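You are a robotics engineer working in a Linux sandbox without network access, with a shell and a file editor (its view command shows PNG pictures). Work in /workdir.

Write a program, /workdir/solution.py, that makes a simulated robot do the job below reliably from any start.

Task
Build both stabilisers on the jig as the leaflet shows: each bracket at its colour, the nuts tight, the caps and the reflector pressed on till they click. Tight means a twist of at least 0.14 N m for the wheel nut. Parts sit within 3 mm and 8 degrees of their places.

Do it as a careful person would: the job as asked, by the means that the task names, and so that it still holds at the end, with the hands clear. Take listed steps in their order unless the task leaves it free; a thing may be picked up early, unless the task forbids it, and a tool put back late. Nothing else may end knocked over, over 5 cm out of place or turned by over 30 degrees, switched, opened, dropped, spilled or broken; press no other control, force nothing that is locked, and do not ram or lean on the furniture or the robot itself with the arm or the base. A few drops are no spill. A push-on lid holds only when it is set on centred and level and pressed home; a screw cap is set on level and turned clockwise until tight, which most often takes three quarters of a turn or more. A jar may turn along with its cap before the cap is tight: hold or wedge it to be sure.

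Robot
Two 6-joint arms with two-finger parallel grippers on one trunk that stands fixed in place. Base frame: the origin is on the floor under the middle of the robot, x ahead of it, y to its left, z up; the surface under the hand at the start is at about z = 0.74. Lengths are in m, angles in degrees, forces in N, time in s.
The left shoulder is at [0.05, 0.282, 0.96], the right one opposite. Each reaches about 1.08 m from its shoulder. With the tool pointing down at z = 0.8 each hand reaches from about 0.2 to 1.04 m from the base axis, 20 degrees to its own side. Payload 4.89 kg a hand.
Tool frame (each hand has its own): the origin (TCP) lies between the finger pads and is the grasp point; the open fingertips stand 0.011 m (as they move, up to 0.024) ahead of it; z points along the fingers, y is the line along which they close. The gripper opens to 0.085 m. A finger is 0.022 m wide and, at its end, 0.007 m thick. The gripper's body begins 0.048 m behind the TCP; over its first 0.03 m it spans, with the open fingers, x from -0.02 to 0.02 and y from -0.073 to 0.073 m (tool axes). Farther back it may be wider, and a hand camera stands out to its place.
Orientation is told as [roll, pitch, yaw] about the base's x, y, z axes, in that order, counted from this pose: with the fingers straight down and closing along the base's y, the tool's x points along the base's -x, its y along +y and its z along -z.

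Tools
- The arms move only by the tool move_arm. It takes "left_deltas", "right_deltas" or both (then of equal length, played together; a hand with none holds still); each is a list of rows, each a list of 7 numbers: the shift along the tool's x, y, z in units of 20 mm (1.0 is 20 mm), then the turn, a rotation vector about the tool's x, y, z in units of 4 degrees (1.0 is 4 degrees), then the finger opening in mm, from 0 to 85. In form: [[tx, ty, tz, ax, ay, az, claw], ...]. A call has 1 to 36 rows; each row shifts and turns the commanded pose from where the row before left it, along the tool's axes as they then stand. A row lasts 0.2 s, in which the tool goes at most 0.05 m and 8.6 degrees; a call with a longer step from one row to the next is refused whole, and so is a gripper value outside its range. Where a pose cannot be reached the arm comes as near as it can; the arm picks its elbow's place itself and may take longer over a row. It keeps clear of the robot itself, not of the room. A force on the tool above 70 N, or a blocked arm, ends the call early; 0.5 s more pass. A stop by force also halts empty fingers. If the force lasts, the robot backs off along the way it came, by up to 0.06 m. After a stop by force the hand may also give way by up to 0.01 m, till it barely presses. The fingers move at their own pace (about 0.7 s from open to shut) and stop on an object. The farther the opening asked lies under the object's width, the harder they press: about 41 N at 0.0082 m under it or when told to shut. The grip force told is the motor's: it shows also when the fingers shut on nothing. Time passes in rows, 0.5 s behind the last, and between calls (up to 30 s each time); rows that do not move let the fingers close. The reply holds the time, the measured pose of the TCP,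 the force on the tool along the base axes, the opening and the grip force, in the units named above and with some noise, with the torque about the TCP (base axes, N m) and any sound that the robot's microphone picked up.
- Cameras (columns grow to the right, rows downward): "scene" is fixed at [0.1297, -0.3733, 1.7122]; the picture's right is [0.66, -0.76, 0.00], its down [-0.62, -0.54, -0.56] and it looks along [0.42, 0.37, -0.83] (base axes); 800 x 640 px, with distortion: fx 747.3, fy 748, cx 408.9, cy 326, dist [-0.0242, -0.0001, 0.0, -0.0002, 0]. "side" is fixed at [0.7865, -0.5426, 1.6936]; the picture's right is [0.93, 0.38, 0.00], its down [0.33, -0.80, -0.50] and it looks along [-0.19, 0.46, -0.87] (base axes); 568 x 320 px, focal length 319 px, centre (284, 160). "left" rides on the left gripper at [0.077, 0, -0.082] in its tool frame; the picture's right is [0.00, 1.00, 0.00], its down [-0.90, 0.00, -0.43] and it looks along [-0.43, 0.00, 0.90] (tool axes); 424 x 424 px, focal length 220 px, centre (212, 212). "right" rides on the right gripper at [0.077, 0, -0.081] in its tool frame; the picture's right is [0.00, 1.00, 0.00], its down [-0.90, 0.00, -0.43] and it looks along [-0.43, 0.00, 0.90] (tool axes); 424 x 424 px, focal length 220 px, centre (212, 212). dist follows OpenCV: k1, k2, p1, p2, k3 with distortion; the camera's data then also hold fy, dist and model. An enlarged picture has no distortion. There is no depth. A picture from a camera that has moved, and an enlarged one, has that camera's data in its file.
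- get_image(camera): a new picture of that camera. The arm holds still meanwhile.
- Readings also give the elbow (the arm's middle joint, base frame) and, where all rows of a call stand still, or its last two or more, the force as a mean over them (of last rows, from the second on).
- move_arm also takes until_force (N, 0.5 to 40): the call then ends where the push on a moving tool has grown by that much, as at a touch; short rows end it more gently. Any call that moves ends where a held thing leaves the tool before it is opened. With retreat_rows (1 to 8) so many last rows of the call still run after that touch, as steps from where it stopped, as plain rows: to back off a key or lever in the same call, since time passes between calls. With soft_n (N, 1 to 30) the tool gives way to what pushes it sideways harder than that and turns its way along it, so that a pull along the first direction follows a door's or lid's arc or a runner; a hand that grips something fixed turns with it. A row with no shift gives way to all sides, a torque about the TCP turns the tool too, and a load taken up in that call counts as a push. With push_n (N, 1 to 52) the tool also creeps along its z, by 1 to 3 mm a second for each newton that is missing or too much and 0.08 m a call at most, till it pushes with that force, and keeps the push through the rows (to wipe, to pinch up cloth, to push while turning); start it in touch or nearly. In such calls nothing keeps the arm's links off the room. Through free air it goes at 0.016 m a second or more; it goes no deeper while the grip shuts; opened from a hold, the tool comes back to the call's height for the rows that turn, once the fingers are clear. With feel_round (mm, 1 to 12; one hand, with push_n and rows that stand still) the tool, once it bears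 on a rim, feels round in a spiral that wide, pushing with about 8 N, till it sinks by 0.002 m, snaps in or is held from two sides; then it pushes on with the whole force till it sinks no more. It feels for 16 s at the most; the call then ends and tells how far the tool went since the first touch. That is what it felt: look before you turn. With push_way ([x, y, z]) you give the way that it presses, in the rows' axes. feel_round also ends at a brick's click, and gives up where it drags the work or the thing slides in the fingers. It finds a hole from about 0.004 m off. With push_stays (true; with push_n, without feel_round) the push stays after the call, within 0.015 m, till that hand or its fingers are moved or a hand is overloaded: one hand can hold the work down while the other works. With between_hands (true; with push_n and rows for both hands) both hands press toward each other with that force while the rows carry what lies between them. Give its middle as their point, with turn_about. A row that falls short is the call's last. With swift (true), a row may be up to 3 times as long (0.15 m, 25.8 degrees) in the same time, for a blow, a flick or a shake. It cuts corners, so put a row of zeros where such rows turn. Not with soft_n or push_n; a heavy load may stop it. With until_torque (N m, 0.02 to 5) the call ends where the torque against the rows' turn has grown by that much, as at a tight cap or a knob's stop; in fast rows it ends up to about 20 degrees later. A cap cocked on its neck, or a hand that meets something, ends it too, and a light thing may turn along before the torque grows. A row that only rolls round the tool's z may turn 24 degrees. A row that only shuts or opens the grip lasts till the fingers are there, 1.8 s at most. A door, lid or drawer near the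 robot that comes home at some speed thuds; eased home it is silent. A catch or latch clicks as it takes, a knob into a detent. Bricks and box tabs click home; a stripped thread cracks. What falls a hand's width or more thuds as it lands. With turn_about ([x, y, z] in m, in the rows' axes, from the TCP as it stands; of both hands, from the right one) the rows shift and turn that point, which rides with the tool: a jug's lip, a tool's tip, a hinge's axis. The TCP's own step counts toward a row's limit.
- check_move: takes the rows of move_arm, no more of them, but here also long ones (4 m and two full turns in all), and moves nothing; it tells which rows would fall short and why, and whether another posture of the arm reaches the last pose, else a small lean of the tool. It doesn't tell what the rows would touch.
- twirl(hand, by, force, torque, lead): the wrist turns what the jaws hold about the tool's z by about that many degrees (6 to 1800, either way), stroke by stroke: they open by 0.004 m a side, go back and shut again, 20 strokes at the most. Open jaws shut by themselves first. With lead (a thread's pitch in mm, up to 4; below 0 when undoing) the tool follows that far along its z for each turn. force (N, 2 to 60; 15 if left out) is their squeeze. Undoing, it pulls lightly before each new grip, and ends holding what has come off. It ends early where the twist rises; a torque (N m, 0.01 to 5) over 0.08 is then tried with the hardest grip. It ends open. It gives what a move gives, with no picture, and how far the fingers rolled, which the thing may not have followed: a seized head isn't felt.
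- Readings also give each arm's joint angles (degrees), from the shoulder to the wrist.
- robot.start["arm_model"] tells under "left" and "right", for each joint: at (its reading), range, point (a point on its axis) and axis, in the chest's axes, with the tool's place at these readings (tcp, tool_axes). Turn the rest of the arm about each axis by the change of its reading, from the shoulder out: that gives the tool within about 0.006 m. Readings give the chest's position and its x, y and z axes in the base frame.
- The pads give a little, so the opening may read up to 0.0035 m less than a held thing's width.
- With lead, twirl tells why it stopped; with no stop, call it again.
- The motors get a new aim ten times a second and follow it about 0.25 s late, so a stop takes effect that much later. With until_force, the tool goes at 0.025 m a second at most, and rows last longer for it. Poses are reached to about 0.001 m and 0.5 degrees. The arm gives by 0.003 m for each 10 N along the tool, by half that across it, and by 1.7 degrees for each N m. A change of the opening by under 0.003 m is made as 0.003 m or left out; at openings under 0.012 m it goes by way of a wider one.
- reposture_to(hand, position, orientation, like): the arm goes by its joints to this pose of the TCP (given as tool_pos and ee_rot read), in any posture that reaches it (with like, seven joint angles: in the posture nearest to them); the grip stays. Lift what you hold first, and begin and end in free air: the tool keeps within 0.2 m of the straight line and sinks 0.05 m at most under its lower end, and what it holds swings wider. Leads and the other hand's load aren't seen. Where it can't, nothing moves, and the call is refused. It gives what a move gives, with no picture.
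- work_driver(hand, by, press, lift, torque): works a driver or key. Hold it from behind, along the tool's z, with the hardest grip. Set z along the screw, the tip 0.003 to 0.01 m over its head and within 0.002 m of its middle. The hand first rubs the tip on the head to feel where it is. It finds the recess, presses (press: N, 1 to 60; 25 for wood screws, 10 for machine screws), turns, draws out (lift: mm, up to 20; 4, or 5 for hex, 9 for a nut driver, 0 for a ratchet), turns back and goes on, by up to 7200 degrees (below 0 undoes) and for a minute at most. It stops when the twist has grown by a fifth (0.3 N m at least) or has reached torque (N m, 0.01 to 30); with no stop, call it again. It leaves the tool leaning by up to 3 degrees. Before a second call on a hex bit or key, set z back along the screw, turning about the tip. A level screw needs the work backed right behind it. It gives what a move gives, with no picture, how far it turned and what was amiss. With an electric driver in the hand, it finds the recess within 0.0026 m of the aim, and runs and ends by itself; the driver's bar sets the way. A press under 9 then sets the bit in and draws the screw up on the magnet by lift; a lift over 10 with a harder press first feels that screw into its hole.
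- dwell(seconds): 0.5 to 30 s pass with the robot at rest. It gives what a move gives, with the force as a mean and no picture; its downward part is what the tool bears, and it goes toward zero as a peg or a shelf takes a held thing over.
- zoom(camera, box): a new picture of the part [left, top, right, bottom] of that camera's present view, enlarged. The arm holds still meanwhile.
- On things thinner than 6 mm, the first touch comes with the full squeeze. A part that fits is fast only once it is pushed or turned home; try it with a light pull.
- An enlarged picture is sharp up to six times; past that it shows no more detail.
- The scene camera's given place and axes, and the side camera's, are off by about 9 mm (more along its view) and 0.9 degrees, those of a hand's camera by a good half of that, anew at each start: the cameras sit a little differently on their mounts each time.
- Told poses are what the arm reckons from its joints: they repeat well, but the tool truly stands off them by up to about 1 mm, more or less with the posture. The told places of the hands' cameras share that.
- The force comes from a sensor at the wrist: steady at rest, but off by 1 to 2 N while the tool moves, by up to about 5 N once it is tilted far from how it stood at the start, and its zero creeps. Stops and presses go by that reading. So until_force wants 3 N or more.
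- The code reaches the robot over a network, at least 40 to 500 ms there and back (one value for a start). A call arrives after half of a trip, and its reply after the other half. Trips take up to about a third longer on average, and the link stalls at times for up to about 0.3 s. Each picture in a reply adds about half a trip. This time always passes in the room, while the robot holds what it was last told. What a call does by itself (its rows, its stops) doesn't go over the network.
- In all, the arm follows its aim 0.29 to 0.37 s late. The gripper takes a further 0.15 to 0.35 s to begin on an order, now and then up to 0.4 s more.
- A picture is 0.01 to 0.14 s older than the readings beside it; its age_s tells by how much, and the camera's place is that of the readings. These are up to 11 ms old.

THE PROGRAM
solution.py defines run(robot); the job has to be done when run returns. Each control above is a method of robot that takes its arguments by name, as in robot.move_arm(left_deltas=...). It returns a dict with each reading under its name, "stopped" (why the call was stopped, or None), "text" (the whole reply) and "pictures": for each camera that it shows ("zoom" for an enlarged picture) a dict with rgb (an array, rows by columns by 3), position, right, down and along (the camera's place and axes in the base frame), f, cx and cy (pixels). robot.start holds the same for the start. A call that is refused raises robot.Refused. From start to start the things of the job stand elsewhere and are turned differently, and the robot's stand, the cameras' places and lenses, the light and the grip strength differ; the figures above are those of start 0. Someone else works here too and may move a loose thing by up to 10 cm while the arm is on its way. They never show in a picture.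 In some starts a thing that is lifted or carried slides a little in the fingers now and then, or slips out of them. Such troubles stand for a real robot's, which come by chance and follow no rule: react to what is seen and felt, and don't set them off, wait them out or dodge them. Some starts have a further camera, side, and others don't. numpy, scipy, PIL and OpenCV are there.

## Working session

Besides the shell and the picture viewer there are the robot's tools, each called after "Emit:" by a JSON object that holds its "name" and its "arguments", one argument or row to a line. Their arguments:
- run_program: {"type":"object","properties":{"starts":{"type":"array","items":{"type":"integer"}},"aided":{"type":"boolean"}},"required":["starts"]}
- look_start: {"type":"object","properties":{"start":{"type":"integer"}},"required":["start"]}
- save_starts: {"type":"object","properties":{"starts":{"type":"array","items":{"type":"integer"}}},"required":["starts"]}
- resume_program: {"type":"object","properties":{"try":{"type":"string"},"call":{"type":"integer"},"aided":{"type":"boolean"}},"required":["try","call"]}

Start 0 reads:
clock: 0.0
left_tool_pos: [0.697, 0.2411, 1.0209]
left_ee_rot: [0.0, 0.0, 0.0]
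left_wrist_force: [-0.2, 0.0, -0.4]
left_moment: [0.0, -0.02, -0.01]
left_grip_width: 0.0851
left_finger_force: 0.1
left_joint angles: [4.0, 23.0, 0.0, 80.1, 103.0, 90.0, 4.0]
left_elbow: [0.2251, 0.4012, 1.3508]
right_tool_pos: [0.6091, -0.4063, 1.0776]
right_ee_rot: [0.0, 0.0, 0.0]
right_wrist_force: [0.1, -0.1, 0.0]
right_moment: [0.01, 0.02, 0.01]
right_grip_width: 0.0851
right_finger_force: 0.0
right_joint angles: [-12.7, 6.1, 0.0, 93.1, 99.3, 90.0, -12.7]
right_elbow: [0.1061, -0.423, 1.3829]
chest position: [-0.0001, -0.0, 0.96]
chest axes: [[1.0, 0.0, 0.0], [0.0, 1.0, 0.0], [0.0, 0.0, 1.0]]
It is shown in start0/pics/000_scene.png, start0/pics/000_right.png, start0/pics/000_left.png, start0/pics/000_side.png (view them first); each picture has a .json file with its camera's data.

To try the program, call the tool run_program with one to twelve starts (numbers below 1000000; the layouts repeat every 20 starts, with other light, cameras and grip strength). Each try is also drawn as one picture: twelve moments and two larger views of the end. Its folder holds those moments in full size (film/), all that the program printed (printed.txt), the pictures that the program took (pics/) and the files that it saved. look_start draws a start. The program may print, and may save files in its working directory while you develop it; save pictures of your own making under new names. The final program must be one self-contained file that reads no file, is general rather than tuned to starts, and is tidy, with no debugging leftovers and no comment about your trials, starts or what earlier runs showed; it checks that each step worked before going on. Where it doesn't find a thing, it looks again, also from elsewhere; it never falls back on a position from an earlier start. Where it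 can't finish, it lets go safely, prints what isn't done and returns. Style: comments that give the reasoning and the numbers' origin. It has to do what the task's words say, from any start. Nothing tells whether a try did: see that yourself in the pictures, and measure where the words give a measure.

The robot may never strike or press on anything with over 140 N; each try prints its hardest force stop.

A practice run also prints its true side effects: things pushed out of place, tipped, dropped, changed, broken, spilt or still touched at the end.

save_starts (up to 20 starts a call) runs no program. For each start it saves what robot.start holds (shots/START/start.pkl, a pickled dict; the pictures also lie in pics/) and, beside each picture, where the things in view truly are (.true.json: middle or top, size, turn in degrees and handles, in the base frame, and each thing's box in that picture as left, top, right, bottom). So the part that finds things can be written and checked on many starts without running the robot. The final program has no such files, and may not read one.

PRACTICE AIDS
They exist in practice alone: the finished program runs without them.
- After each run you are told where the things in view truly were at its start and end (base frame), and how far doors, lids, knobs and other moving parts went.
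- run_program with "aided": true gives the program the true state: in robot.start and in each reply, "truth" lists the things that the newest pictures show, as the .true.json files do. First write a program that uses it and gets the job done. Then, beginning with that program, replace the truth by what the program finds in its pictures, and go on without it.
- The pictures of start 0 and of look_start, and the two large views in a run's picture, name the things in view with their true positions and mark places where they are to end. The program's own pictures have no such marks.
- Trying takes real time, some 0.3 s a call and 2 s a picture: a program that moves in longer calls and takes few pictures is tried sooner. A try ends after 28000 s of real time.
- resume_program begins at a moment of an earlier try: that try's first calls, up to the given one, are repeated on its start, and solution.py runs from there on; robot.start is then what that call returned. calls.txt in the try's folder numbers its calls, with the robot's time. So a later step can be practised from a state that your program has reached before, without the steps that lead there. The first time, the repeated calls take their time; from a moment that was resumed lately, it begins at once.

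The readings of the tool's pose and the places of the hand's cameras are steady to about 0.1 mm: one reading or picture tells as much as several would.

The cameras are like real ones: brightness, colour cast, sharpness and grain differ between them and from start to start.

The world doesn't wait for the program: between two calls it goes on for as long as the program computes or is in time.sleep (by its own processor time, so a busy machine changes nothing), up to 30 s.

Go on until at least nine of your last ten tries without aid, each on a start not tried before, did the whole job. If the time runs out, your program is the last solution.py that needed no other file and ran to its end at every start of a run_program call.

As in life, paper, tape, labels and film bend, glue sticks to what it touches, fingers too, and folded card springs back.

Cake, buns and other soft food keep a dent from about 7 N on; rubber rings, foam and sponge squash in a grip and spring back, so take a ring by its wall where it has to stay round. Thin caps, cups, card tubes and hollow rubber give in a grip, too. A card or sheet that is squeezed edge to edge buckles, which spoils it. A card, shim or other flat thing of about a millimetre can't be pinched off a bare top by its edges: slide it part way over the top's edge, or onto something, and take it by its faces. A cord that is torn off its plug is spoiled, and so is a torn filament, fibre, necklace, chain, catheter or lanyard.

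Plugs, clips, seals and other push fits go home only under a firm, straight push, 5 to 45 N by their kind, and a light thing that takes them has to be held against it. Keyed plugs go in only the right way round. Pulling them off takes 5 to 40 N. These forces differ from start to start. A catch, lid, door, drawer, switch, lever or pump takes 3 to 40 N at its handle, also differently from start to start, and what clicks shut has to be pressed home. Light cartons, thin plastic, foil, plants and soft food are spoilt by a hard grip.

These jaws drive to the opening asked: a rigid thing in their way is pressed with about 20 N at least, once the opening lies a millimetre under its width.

```bash
cd /workdir; ls -laR . | head -50; nproc; free -g; python3 -c "import sys,cv2,numpy,scipy;print(sys.version,cv2.__version__,numpy.__version__,scipy.__version__)"; for f in start0/pics/*.json; do echo $f; cat $f; echo; done
```

```text
.:
total 16
drwxr-xr-x  4 agent agent 4096 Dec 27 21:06 .
drwxr-xr-x 22 root  root  4096 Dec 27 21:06 ..
drwxr-xr-x  2 agent agent 4096 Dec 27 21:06 pics
drwxr-xr-x  3 agent agent 4096 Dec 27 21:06 start0

./pics:
total 8
drwxr-xr-x 2 agent agent 4096 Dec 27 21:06 .
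drwxr-xr-x 4 agent agent 4096 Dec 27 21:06 ..

./start0:
total 12
drwxr-xr-x 3 agent agent 4096 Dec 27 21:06 .
drwxr-xr-x 4 agent agent 4096 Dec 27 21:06 ..
drwxr-xr-x 2 agent agent 4096 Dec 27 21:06 pics

./start0/pics:
total 1660
drwxr-xr-x 2 agent agent   4096 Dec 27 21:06 .
drwxr-xr-x 3 agent agent   4096 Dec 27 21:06 ..
-rw-r--r-- 1 agent agent    197 Jan  1  1970 000_left.json
-rw-r--r-- 1 agent agent 237754 Jan  1  1970 000_left.png
-rw-r--r-- 1 agent agent    197 Jan  1  1970 000_right.json
-rw-r--r-- 1 agent agent 285517 Jan  1  1970 000_right.png
-rw-r--r-- 1 agent agent    276 Jan  1  1970 000_scene.json
-rw-r--r-- 1 agent agent 829292 Jan  1  1970 000_scene.png
-rw-r--r-- 1 agent agent    198 Jan  1  1970 000_side.json
-rw-r--r-- 1 agent agent 311837 Jan  1  1970 000_side.png
2
               total        used        free      shared  buff/cache   available
Mem:               3           0           3           0           0           3
Swap:              0           0           0
3.13.15 (main, Aug  5 2026, 12:25:43) [GCC 15.3.0] 4.12.0 2.3.5 1.16.1
start0/pics/000_left.json
{"position": [0.6209, 0.2404, 1.1025], "right": [-0.0005, 1.0, -0.0005], "down": [0.9023, 0.0006, 0.4312], "along": [0.4312, -0.0003, -0.9023], "f": 220.3, "cx": 212.0, "cy": 212.0, "age_s": 0.038}
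start0/pics/000_right.json
{"position": [0.5322, -0.4066, 1.1582], "right": [-0.0008, 1.0, -0.0002], "down": [0.9019, 0.0009, 0.4319], "along": [0.4319, 0.0002, -0.9019], "f": 220.3, "cx": 212.0, "cy": 212.0, "age_s": 0.046}
start0/pics/000_scene.json
{"position": [0.1297, -0.3733, 1.7122], "right": [0.6554, -0.7553, 0.0], "down": [-0.6245, -0.5419, -0.5624], "along": [0.4247, 0.3686, -0.8269], "f": 747.3, "cx": 408.9, "cy": 326.0, "fy": 748.0, "dist": [-0.0242, -0.0001, 0.0, -0.0002, 0], "model": "radial", "age_s": 0.091}
start0/pics/000_side.json
{"position": [0.7865, -0.5426, 1.6936], "right": [0.9259, 0.3776, 0.0], "down": [0.3267, -0.8011, -0.5014], "along": [-0.1894, 0.4643, -0.8652], "f": 319.1, "cx": 284.0, "cy": 160.0, "age_s": 0.062}
```

View /workdir/start0/pics/000_scene.png

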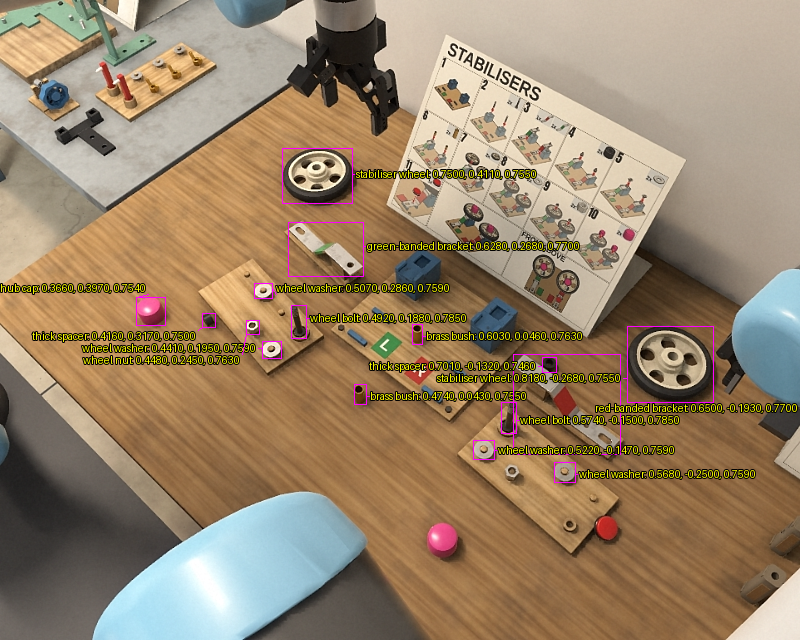

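View /workdir/start0/pics/000_left.png

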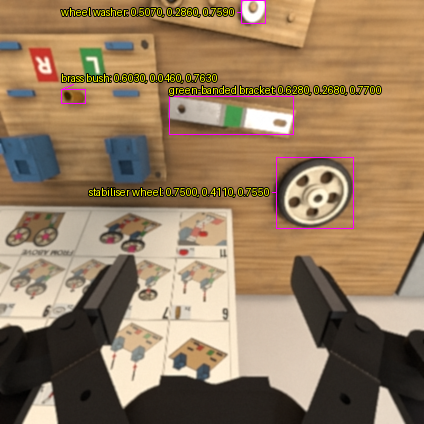

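View /workdir/start0/pics/000_right.png

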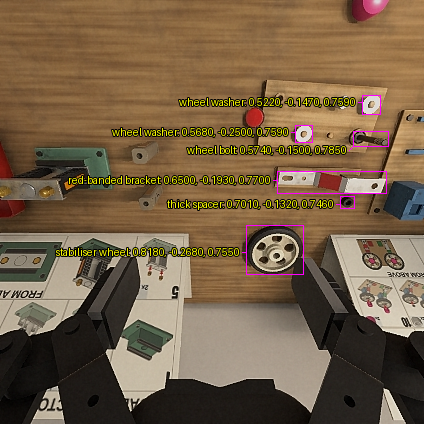

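View /workdir/start0/pics/000_side.png

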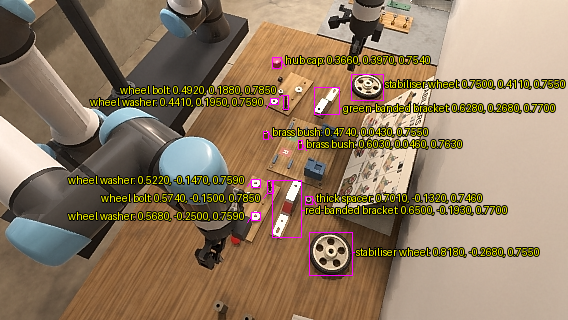

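```bash
cd /workdir; cat > solution.py <<'EOF'
import numpy as np, cv2
def run(robot):
    print({k:(v if k not in('pictures',) else list(v)) for k,v in robot.start.items()})
    for i,box in enumerate([[380,30,700,340],[400,40,540,160],[480,70,620,190],[560,110,700,230],[380,100,520,220],[440,140,580,260],[510,180,650,310],[320,230,540,430],[180,240,340,380],[440,340,640,560]]):
        r=robot.zoom(camera='scene',box=box)
        print({k:(v if k!='rgb' else v.shape) for k,v in r['pictures']['zoom'].items()})
    print(r['text'])
EOF
```

```text
(no output)
```

Emit:
{"name": "run_program", "arguments": {
  "starts": [0],
  "aided": true
}}

```text
start 0: the program ran to its end; ended at 2 s after 10 calls; force stops 0; side effects: none; picture: runs/001_start0/film.png
truly, at the start (base frame, m): wheel bolt middle [0.492, 0.188, 0.785], turned -99.0 degrees; green-banded bracket middle [0.628, 0.268, 0.77], turned 173.0 degrees; thick spacer middle [0.416, 0.317, 0.75], turned -104.0 degrees; wheel washer middle [0.507, 0.286, 0.759], turned -99.0 degrees; brass bush middle [0.474, 0.043, 0.755], turned -42.0 degrees; stabiliser wheel middle [0.75, 0.411, 0.755], turned 80.0 degrees; wheel washer middle [0.441, 0.195, 0.759], turned -99.0 degrees; wheel bolt middle [0.574, -0.15, 0.785], turned -93.0 degrees; red-banded bracket middle [0.65, -0.193, 0.77], turned -1.0 degrees; thick spacer middle [0.701, -0.132, 0.746], turned 102.0 degrees; wheel washer middle [0.568, -0.25, 0.759], turned -93.0 degrees; brass bush middle [0.603, 0.046, 0.763], turned 121.0 degrees; stabiliser wheel middle [0.818, -0.268, 0.755], turned 33.0 degrees; wheel washer middle [0.522, -0.147, 0.759], turned -93.0 degrees; wheel nut middle [0.448, 0.245, 0.763], turned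 -99.0 degrees; hub cap middle [0.366, 0.397, 0.754], turned -148.0 degrees
truly, at the end (base frame, m): wheel bolt middle [0.492, 0.188, 0.785], turned -99.0 degrees; green-banded bracket middle [0.628, 0.268, 0.77], turned 173.0 degrees; thick spacer middle [0.416, 0.317, 0.75], turned -104.0 degrees; wheel washer middle [0.507, 0.286, 0.759], turned -99.0 degrees; brass bush middle [0.474, 0.043, 0.755], turned -42.0 degrees; stabiliser wheel middle [0.75, 0.411, 0.755], turned 80.0 degrees; wheel washer middle [0.441, 0.195, 0.759], turned -99.0 degrees; wheel bolt middle [0.574, -0.15, 0.785], turned -93.0 degrees; red-banded bracket middle [0.65, -0.193, 0.77], turned -1.0 degrees; thick spacer middle [0.701, -0.132, 0.746], turned 102.0 degrees; wheel washer middle [0.568, -0.25, 0.759], turned -93.0 degrees; brass bush middle [0.603, 0.046, 0.763], turned 121.0 degrees; stabiliser wheel middle [0.818, -0.268, 0.755], turned 33.0 degrees; wheel washer middle [0.522, -0.147, 0.759], turned -93.0 degrees; wheel nut middle [0.448, 0.245, 0.763], turned -99.0 degrees; hub cap middle [0.366, 0.397, 0.754], turned -148.0 degrees
y([ 0.4247,  0.3686, -0.8269]), 'f': 1532.6, 'cx': 128.8, 'cy': 611.2, 'age_s': 0.068, 'rgb': (640, 800, 3)}
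{'position': array([ 0.1297, -0.3733,  1.7122]), 'right': array([ 0.6554, -0.7553,  0.    ]), 'down': array([-0.6245, -0.5419, -0.5624]), 'along': array([ 0.4247,  0.3686, -0.8269]), 'f': 3953.4, 'cx': 75.0, 'cy': 1518.1, 'age_s': 0.06, 'rgb': (640, 800, 3)}
{'position': array([ 0.1297, -0.3733,  1.7122]), 'right': array([ 0.6554, -0.7553,  0.    ]), 'down': array([-0.6245, -0.5419, -0.5624]), 'along': array([ 0.4247,  0.3686, -0.8269]), 'f': 3950.7, 'cx': -349.2, 'cy': 1358.8, 'age_s': 0.09, 'rgb': (640, 800, 3)}
{'position': array([ 0.1297, -0.3733,  1.7122]), 'right': array([ 0.6554, -0.7553,  0.    ]), 'down': array([-0.6245, -0.5419, -0.5624]), 'along': array([ 0.4247,  0.3686, -0.8269]), 'f': 3950.7, 'cx': -774.3, 'cy': 1147.7, 'age_s': 0.062, 'rgb': (640, 800, 3)}
{'position': array([ 0.1297, -0.3733,  1.7122]), 'right': array([ 0.6554, -0.7553,  0.    ]), 'down': array([-0.6245, -0.5419, -0.5624]), 'along': array([ 0.4247,  0.3686, -0.8269]), 'f': 3969.9, 'cx': 180.9, 'cy': 1202.9, 'age_s': 0.112, 'rgb': (640, 800, 3)}
{'position': array([ 0.1297, -0.3733,  1.7122]), 'right': array([ 0.6554, -0.7553,  0.    ]), 'down': array([-0.6245, -0.5419, -0.5624]), 'along': array([ 0.4247,  0.3686, -0.8269]), 'f': 3972.6, 'cx': -138.8, 'cy': 990.5, 'age_s': 0.084, 'rgb': (640, 800, 3)}
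{'position': array([ 0.1297, -0.3733,  1.7122]), 'right': array([ 0.6554, -0.7553,  0.    ]), 'down': array([-0.6245, -0.5419, -0.5624]), 'along': array([ 0.4247,  0.3686, -0.8269]), 'f': 3667.8, 'cx': -442.0, 'cy': 718.5, 'age_s': 0.067, 'rgb': (640, 800, 3)}
{'position': array([ 0.1297, -0.3733,  1.7122]), 'right': array([ 0.6554, -0.7553,  0.    ]), 'down': array([-0.6245, -0.5419, -0.5624]), 'along': array([ 0.4247,  0.3686, -0.8269]), 'f': 2390.2, 'cx': 332.1, 'cy': 307.1, 'age_s': 0.096, 'rgb': (640, 800, 3)}
{'position': array([ 0.1297, -0.3733,  1.7122]), 'right': array([ 0.6554, -0.7553,  0.    ]), 'down': array([-0.6245, -0.5419, -0.5624]), 'along': array([ 0.4247,  0.3686, -0.8269]), 'f': 3410.5, 'cx': 1080.8, 'cy': 392.9, 'age_s': 0.079, 'rgb': (640, 800, 3)}
{'position': array([ 0.1297, -0.3733,  1.7122]), 'right': array([ 0.6554, -0.7553,  0.    ]), 'down': array([-0.6245, -0.5419, -0.5624]), 'along': array([ 0.4247,  0.3686, -0.8269]), 'f': 2164.7, 'cx': 18.5, 'cy': -40.7, 'age_s': 0.118, 'rgb': (640, 800, 3)}
2.90 times; it has an f, cx and cy of its own
```

Emit:
{"name": "save_starts", "arguments": {
  "starts": [0,1,2,3,4,5,6,7,8,9,10,11,12,13,14,15,16,17,18,19]
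}}

```text
shots/0: start.pkl, pics/000_scene.true.json, pics/000_right.true.json, pics/000_left.true.json, pics/000_side.true.json
shots/1: start.pkl, pics/000_scene.true.json, pics/000_right.true.json, pics/000_left.true.json, pics/000_side.true.json
shots/2: start.pkl, pics/000_scene.true.json, pics/000_right.true.json, pics/000_left.true.json, pics/000_side.true.json
shots/3: start.pkl, pics/000_scene.true.json, pics/000_right.true.json, pics/000_left.true.json, pics/000_side.true.json
shots/4: start.pkl, pics/000_scene.true.json, pics/000_right.true.json, pics/000_left.true.json, pics/000_side.true.json
shots/5: start.pkl, pics/000_scene.true.json, pics/000_right.true.json, pics/000_left.true.json, pics/000_side.true.json
shots/6: start.pkl, pics/000_scene.true.json, pics/000_right.true.json, pics/000_left.true.json, pics/000_side.true.json
shots/7: start.pkl, pics/000_scene.true.json, pics/000_right.true.json, pics/000_left.true.json, pics/000_side.true.json
shots/8: start.pkl, pics/000_scene.true.json, pics/000_right.true.json, pics/000_left.true.json, pics/000_side.true.json
shots/9: start.pkl, pics/000_scene.true.json, pics/000_right.true.json, pics/000_left.true.json, pics/000_side.true.json
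shots/10: start.pkl, pics/000_scene.true.json, pics/000_right.true.json, pics/000_left.true.json, pics/000_side.true.json
shots/11: start.pkl, pics/000_scene.true.json, pics/000_right.true.json, pics/000_left.true.json, pics/000_side.true.json
shots/12: start.pkl, pics/000_scene.true.json, pics/000_right.true.json, pics/000_left.true.json, pics/000_side.true.json
shots/13: start.pkl, pics/000_scene.true.json, pics/000_right.true.json, pics/000_left.true.json, pics/000_side.true.json
shots/14: start.pkl, pics/000_scene.true.json, pics/000_right.true.json, pics/000_left.true.json, pics/000_side.true.json
shots/15: start.pkl, pics/000_scene.true.json, pics/000_right.true.json, pics/000_left.true.json, pics/000_side.true.json
shots/16: start.pkl, pics/000_scene.true.json, pics/000_right.true.json, pics/000_left.true.json, pics/000_side.true.json
shots/17: start.pkl, pics/000_scene.true.json, pics/000_right.true.json, pics/000_left.true.json, pics/000_side.true.json
shots/18: start.pkl, pics/000_scene.true.json, pics/000_right.true.json, pics/000_left.true.json, pics/000_side.true.json
shots/19: start.pkl, pics/000_scene.true.json, pics/000_right.true.json, pics/000_left.true.json, pics/000_side.true.json
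```

```bash
cd /workdir; ls -R runs/001_start0; head -c 9000 runs/001_start0/printed.txt; cat runs/001_start0/calls.txt
```

```text
runs/001_start0:
calls.txt
film
film.png
pics
printed.txt
solution.py

runs/001_start0/film:
00_0s.png
01_0s.png
02_0s.png
03_0s.png
04_0s.png
05_0s.png
06_2s.png
07_2s.png
08_2s.png
09_2s.png
10_2s.png
11_2s.png

runs/001_start0/pics:
000_left.json
000_left.png
000_right.json
000_right.png
000_scene.json
000_scene.png
000_side.json
000_side.png
001_zoom.json
001_zoom.png
002_zoom.json
002_zoom.png
003_zoom.json
003_zoom.png
004_zoom.json
004_zoom.png
005_zoom.json
005_zoom.png
006_zoom.json
006_zoom.png
007_zoom.json
007_zoom.png
008_zoom.json
008_zoom.png
009_zoom.json
009_zoom.png
010_zoom.json
010_zoom.png
{'stopped': None, 'text': 'clock: 0.0\nleft_tool_pos: [0.697, 0.2411, 1.0209]\nleft_ee_rot: [0.0, 0.0, 0.0]\nleft_wrist_force: [-0.2, 0.0, -0.4]\nleft_moment: [0.0, -0.02, -0.01]\nleft_grip_width: 0.0851\nleft_finger_force: 0.1\nleft_joint angles: [4.0, 23.0, 0.0, 80.1, 103.0, 90.0, 4.0]\nleft_elbow: [0.2251, 0.4012, 1.3508]\nright_tool_pos: [0.6091, -0.4063, 1.0776]\nright_ee_rot: [0.0, 0.0, 0.0]\nright_wrist_force: [0.1, -0.1, 0.0]\nright_moment: [0.01, 0.02, 0.01]\nright_grip_width: 0.0851\nright_finger_force: 0.0\nright_joint angles: [-12.7, 6.1, 0.0, 93.1, 99.3, 90.0, -12.7]\nright_elbow: [0.1061, -0.423, 1.3829]\nchest position: [-0.0001, -0.0, 0.96]\nchest axes: [[1.0, 0.0, 0.0], [0.0, 1.0, 0.0], [0.0, 0.0, 1.0]]', 'clock': 0.0, 'left_tool_pos': [0.697, 0.2411, 1.0209], 'left_ee_rot': [0.0, 0.0, 0.0], 'left_wrist_force': [-0.2, 0.0, -0.4], 'left_moment': [0.0, -0.02, -0.01], 'left_grip_width': 0.0851, 'left_finger_force': 0.1, 'left_joint angles': [4.0, 23.0, 0.0, 80.1, 103.0, 90.0, 4.0], 'left_elbow': [0.2251, 0.4012, 1.3508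], 'right_tool_pos': [0.6091, -0.4063, 1.0776], 'right_ee_rot': [0.0, 0.0, 0.0], 'right_wrist_force': [0.1, -0.1, 0.0], 'right_moment': [0.01, 0.02, 0.01], 'right_grip_width': 0.0851, 'right_finger_force': 0.0, 'right_joint angles': [-12.7, 6.1, 0.0, 93.1, 99.3, 90.0, -12.7], 'right_elbow': [0.1061, -0.423, 1.3829], 'chest position': [-0.0001, -0.0, 0.96], 'chest axes': [[1.0, 0.0, 0.0], [0.0, 1.0, 0.0], [0.0, 0.0, 1.0]], 'truth': [{'name': 'wheel bolt', 'centre': [0.492, 0.188, 0.785], 'size': [0.017, 0.02, 0.07], 'yaw': -99.0, 'tilt': 0, 'foot_top_z': [0.75, 0.82]}, {'name': 'green-banded bracket', 'centre': [0.628, 0.268, 0.77], 'size': [0.026, 0.174, 0.044], 'yaw': 173.0, 'tilt': 0, 'foot_top_z': [0.748, 0.792]}, {'name': 'thick spacer', 'centre': [0.416, 0.317, 0.75], 'size': [0.02, 0.02, 0.012], 'yaw': -104.0, 'tilt': 90, 'foot_top_z': [0.736, 0.764]}, {'name': 'wheel washer', 'centre': [0.507, 0.286, 0.759], 'size': [0.028, 0.028, 0.002], 'yaw': -99.0, 'tilt': 0, 'foot_top_z': [0.758, 0.76]}, {'name': 'brass bush', 'centre': [0.474, 0.043, 0.755], 'size': [0.015, 0.015, 0.031], 'yaw': -42.0, 'tilt': 0, 'foot_top_z': [0.74, 0.771]}, {'name': 'stabiliser wheel', 'centre': [0.75, 0.411, 0.755], 'size': [0.125, 0.125, 0.03], 'yaw': 80.0, 'tilt': 0, 'foot_top_z': [0.74, 0.77]}, {'name': 'wheel washer', 'centre': [0.441, 0.195, 0.759], 'size': [0.028, 0.028, 0.002], 'yaw': -99.0, 'tilt': 0, 'foot_top_z': [0.758, 0.76]}, {'name': 'wheel bolt', 'centre': [0.574, -0.15, 0.785], 'size': [0.017, 0.02, 0.07], 'yaw': -93.0, 'tilt': 0, 'foot_top_z': [0.75, 0.82]}, {'name': 'red-banded bracket', 'centre': [0.65, -0.193, 0.77], 'size': [0.026, 0.174, 0.044], 'yaw': -1.0, 'tilt': 0, 'foot_top_z': [0.748, 0.792]}, {'name': 'thick spacer', 'centre': [0.701, -0.132, 0.746], 'size': [0.02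, 0.02, 0.012], 'yaw': 102.0, 'tilt': 0, 'foot_top_z': [0.74, 0.752]}, {'name': 'wheel washer', 'centre': [0.568, -0.25, 0.759], 'size': [0.028, 0.028, 0.002], 'yaw': -93.0, 'tilt': 0, 'foot_top_z': [0.758, 0.76]}, {'name': 'brass bush', 'centre': [0.603, 0.046, 0.763], 'size': [0.015, 0.015, 0.031], 'yaw': 121.0, 'tilt': 0, 'foot_top_z': [0.748, 0.779]}, {'name': 'stabiliser wheel', 'centre': [0.818, -0.268, 0.755], 'size': [0.125, 0.125, 0.03], 'yaw': 33.0, 'tilt': 0, 'foot_top_z': [0.74, 0.77]}, {'name': 'wheel washer', 'centre': [0.522, -0.147, 0.759], 'size': [0.028, 0.028, 0.002], 'yaw': -93.0, 'tilt': 0, 'foot_top_z': [0.758, 0.76]}, {'name': 'wheel nut', 'centre': [0.448, 0.245, 0.763], 'size': [0.017, 0.02, 0.01], 'yaw': -99.0, 'tilt': 0, 'foot_top_z': [0.758, 0.768]}, {'name': 'hub cap', 'centre': [0.366, 0.397, 0.754], 'size': [0.039, 0.039, 0.028], 'yaw': -148.0, 'tilt': 0, 'foot_top_z': [0.74, 0.768]}], 'pictures': ['scene', 'right', 'left', 'side'], 'arm_model': {'left': {'at': [4.01, 22.98, 0.01, 80.05, 103.03, 89.97, 3.99], 'range': [[-170.0, 170.0], [-95.0, 112.0], [0.0, 0.0], [2.0, 164.0], [-66.0, 273.0], [-170.0, 170.0], [-175.0, 175.0]], 'point': [[0.06, 0.42, 0.0], [0.0504, 0.2823, 0.0], [0.0504, 0.2823, 0.0], [0.225, 0.4014, 0.3913], [0.606, 0.3747, 0.3028], [0.5971, 0.2481, 0.3028], [0.6969, 0.241, 0.2028]], 'axis': [[0.0, 0.0, -1.0], [0.0699, 0.9976, 0.0], [0.0, 0.0, 0.0], [0.0699, 0.9976, 0.0], [-0.0699, -0.9976, 0.0], [0.9976, -0.0699, -0.0001], [0.0002, 0.0004, 1.0]], 'slides': [False, False, False, False, False, False, False], 'tcp': [0.6968, 0.241, 0.0608], 'tool_axes': [[-1.0, 0.0002, 0.0002], [0.0002, 1.0, -0.0004], [-0.0002, -0.0004, -1.0]]}, 'right': {'at': [-12.7, 6.15, 0.0, 93.1, 99.28, 89.99, -12.71], 'range': [[-170.0, 170.0], [-95.0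, 112.0], [0.0, 0.0], [2.0, 164.0], [-66.0, 273.0], [-170.0, 170.0], [-175.0, 175.0]], 'point': [[0.06, -0.42, 0.0], [0.0903, -0.2854, 0.0], [0.0903, -0.2854, 0.0], [0.1059, -0.4232, 0.4226], [0.4834, -0.5082, 0.3596], [0.5113, -0.3843, 0.3596], [0.6089, -0.4063, 0.2596]], 'axis': [[0.0, 0.0, 1.0], [0.2198, 0.9755, 0.0], [0.0, 0.0, 0.0], [0.2198, 0.9755, 0.0], [-0.2198, -0.9755, 0.0], [-0.9755, 0.2198, -0.0006], [0.0006, 0.0, -1.0]], 'slides': [False, False, False, False, False, False, False], 'tcp': [0.609, -0.4063, 0.1176], 'tool_axes': [[-1.0, -0.0002, -0.0006], [-0.0002, 1.0, 0.0], [0.0006, 0.0, -1.0]]}}}
{'position': array([ 0.1297, -0.3733,  1.7122]), 'right': array([ 0.6554, -0.7553,  0.    ]), 'down': array([-0.6245, -0.5419, -0.5624]), 'along': array([ 0.4247,  0.3686, -0.8269]), 'f': 1532.6, 'cx': 128.8, 'cy': 611.2, 'age_s': 0.068, 'rgb': (640, 800, 3)}
{'position': array([ 0.1297, -0.3733,  1.7122]), 'right': array([ 0.6554, -0.7553,  0.    ]), 'down': array([-0.6245, -0.5419, -0.5624]), 'along': array([ 0.4247,  0.3686, -0.8269]), 'f': 3953.4, 'cx': 75.0, 'cy': 1518.1, 'age_s': 0.06, 'rgb': (640, 800, 3)}
{'position': array([ 0.1297, -0.3733,  1.7122]), 'right': array([ 0.6554, -0.7553,  0.    ]), 'down': array([-0.6245, -0.5419, -0.5624]), 'along': array([ 0.4247,  0.3686, -0.8269]), 'f': 3950.7, 'cx': -349.2, 'cy': 1358.8, 'age_s': 0.09, 'rgb': (640, 800, 3)}
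{'position': array([ 0.1297, -0.3733,  1.7122]), 'right': array([ 0.6554, -0.7553,  0.    ]), 'down': array([-0.6245, -0.5419, -0.5624]), 'along': array([ 0.4247,  0.3686, -0.8269]), 'f': 3950.7, 'cx': -774.3, 'cy': 1147.7, 'age_s': 0.062, 'rgb': (640, 800, 3)}
{'position': array([ 0.1297, -0.3733,  1.7122]), 'right': array([ 0.6554, -0.7553,  0.    ]), 'down': array([-0.6245, -0.5419, -0.5624]), 'along': array([ 0.4247,  0.3686, -0.8269]), 'f': 3969.9, 'cx': 180.9, 'cy': 1202.9, 'age_s': 0.112, 'rgb': (640, 800, 3)}
{'position': array([ 0.1297, -0.3733,  1.7122]), 'right': array([ 0.6554, -0.7553,  0.    ]), 'down': array([-0.6245, -0.5419, -0.5624]), 'along': array([ 0.4247,  0.3686, -0.8269]), 'f': 3972.6, 'cx': -138.8, 'cy': 990.5, 'age_s': 0.084, 'rgb': (640, 800, 3)}
{'position': array([ 0.1297, -0.3733,  1.7122]), 'right': array([ 0.6554, -0.7553,  0.    ]), 'down': array([-0.6245, -0.5419, -0.5624]), 'along': array([ 0.4247,  0.3686, -0.8269]), 'f': 3667.8, 'cx': -442.0, 'cy': 718.5, 'age_s': 0.067, 'rgb': (640, 800, 3)}
{'position': array([ 0.1297, -0.3733,  1.7122]), 'right': array([ 0.6554, -0.7553,  0.    ]), 'down': array([-0.6245, -0.5419, -0.5624]), 'along': array([ 0.4247,  0.3686, -0.8269]), 'f': 2390.2, 'cx': 332.1, 'cy': 307.1, 'age_s': 0.096, 'rgb': (640, 800, 3)}
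{'position': array([ 0.1297, -0.3733,  1.7122]), 'right': array([ 0.6554, -0.7553,  0.    ]), 'down': array([-0.6245, -0.5419, -0.5624]), 'along': array([ 0.4247,  0.3686, -0.8269]), 'f': 3410.5, 'cx': 1080.8, 'cy': 392.9, 'age_s': 0.079, 'rgb': (640, 800, 3)}
{'position': array([ 0.1297, -0.3733,  1.7122]), 'right': array([ 0.6554, -0.7553,  0.    ]), 'down': array([-0.6245, -0.5419, -0.5624]), 'along': array([ 0.4247,  0.3686, -0.8269]), 'f': 2164.7, 'cx': 18.5, 'cy': -40.7, 'age_s': 0.118, 'rgb': (640, 800, 3)}
2.90 times; it has an f, cx and cy of its own
1 0.1 s zoom
2 0.4 s zoom
3 0.6 s zoom
4 0.8 s zoom
5 1.1 s zoom
6 1.3 s zoom
7 1.6 s zoom
8 1.8 s zoom
9 2.1 s zoom
10 2.3 s zoom
```

View /workdir/runs/001_start0/pics/001_zoom.png

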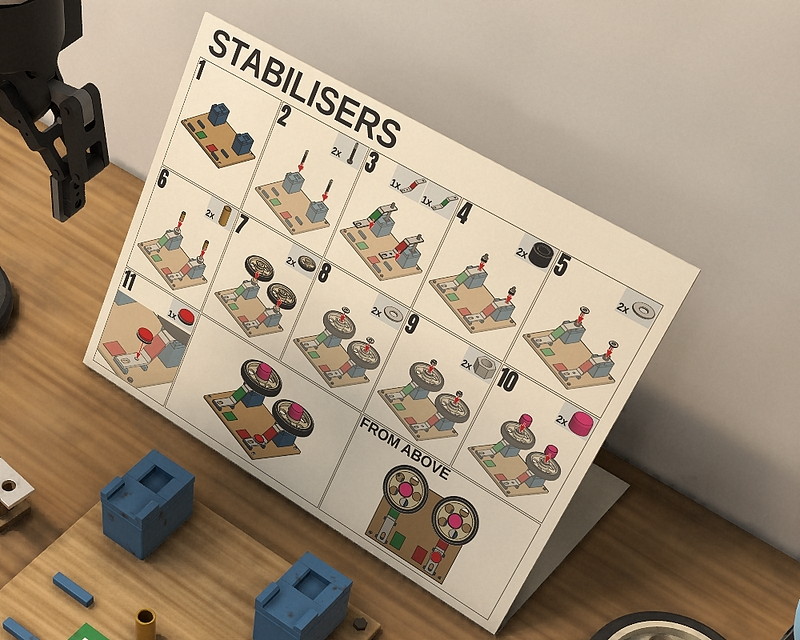

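View /workdir/runs/001_start0/pics/002_zoom.png

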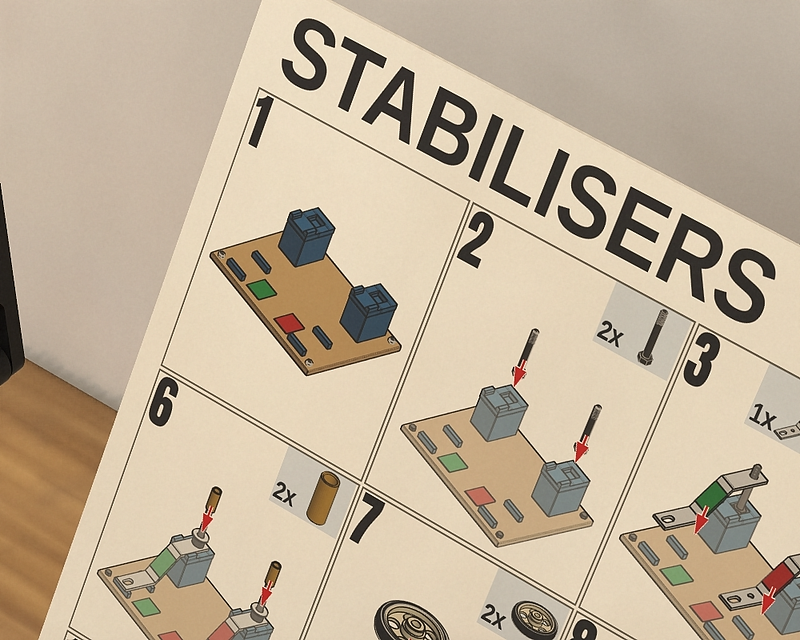

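View /workdir/runs/001_start0/pics/003_zoom.png

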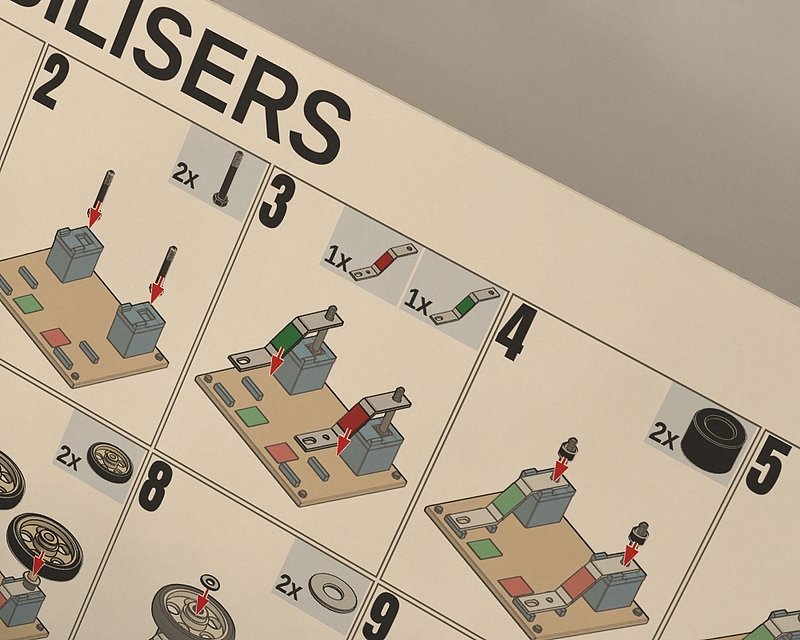

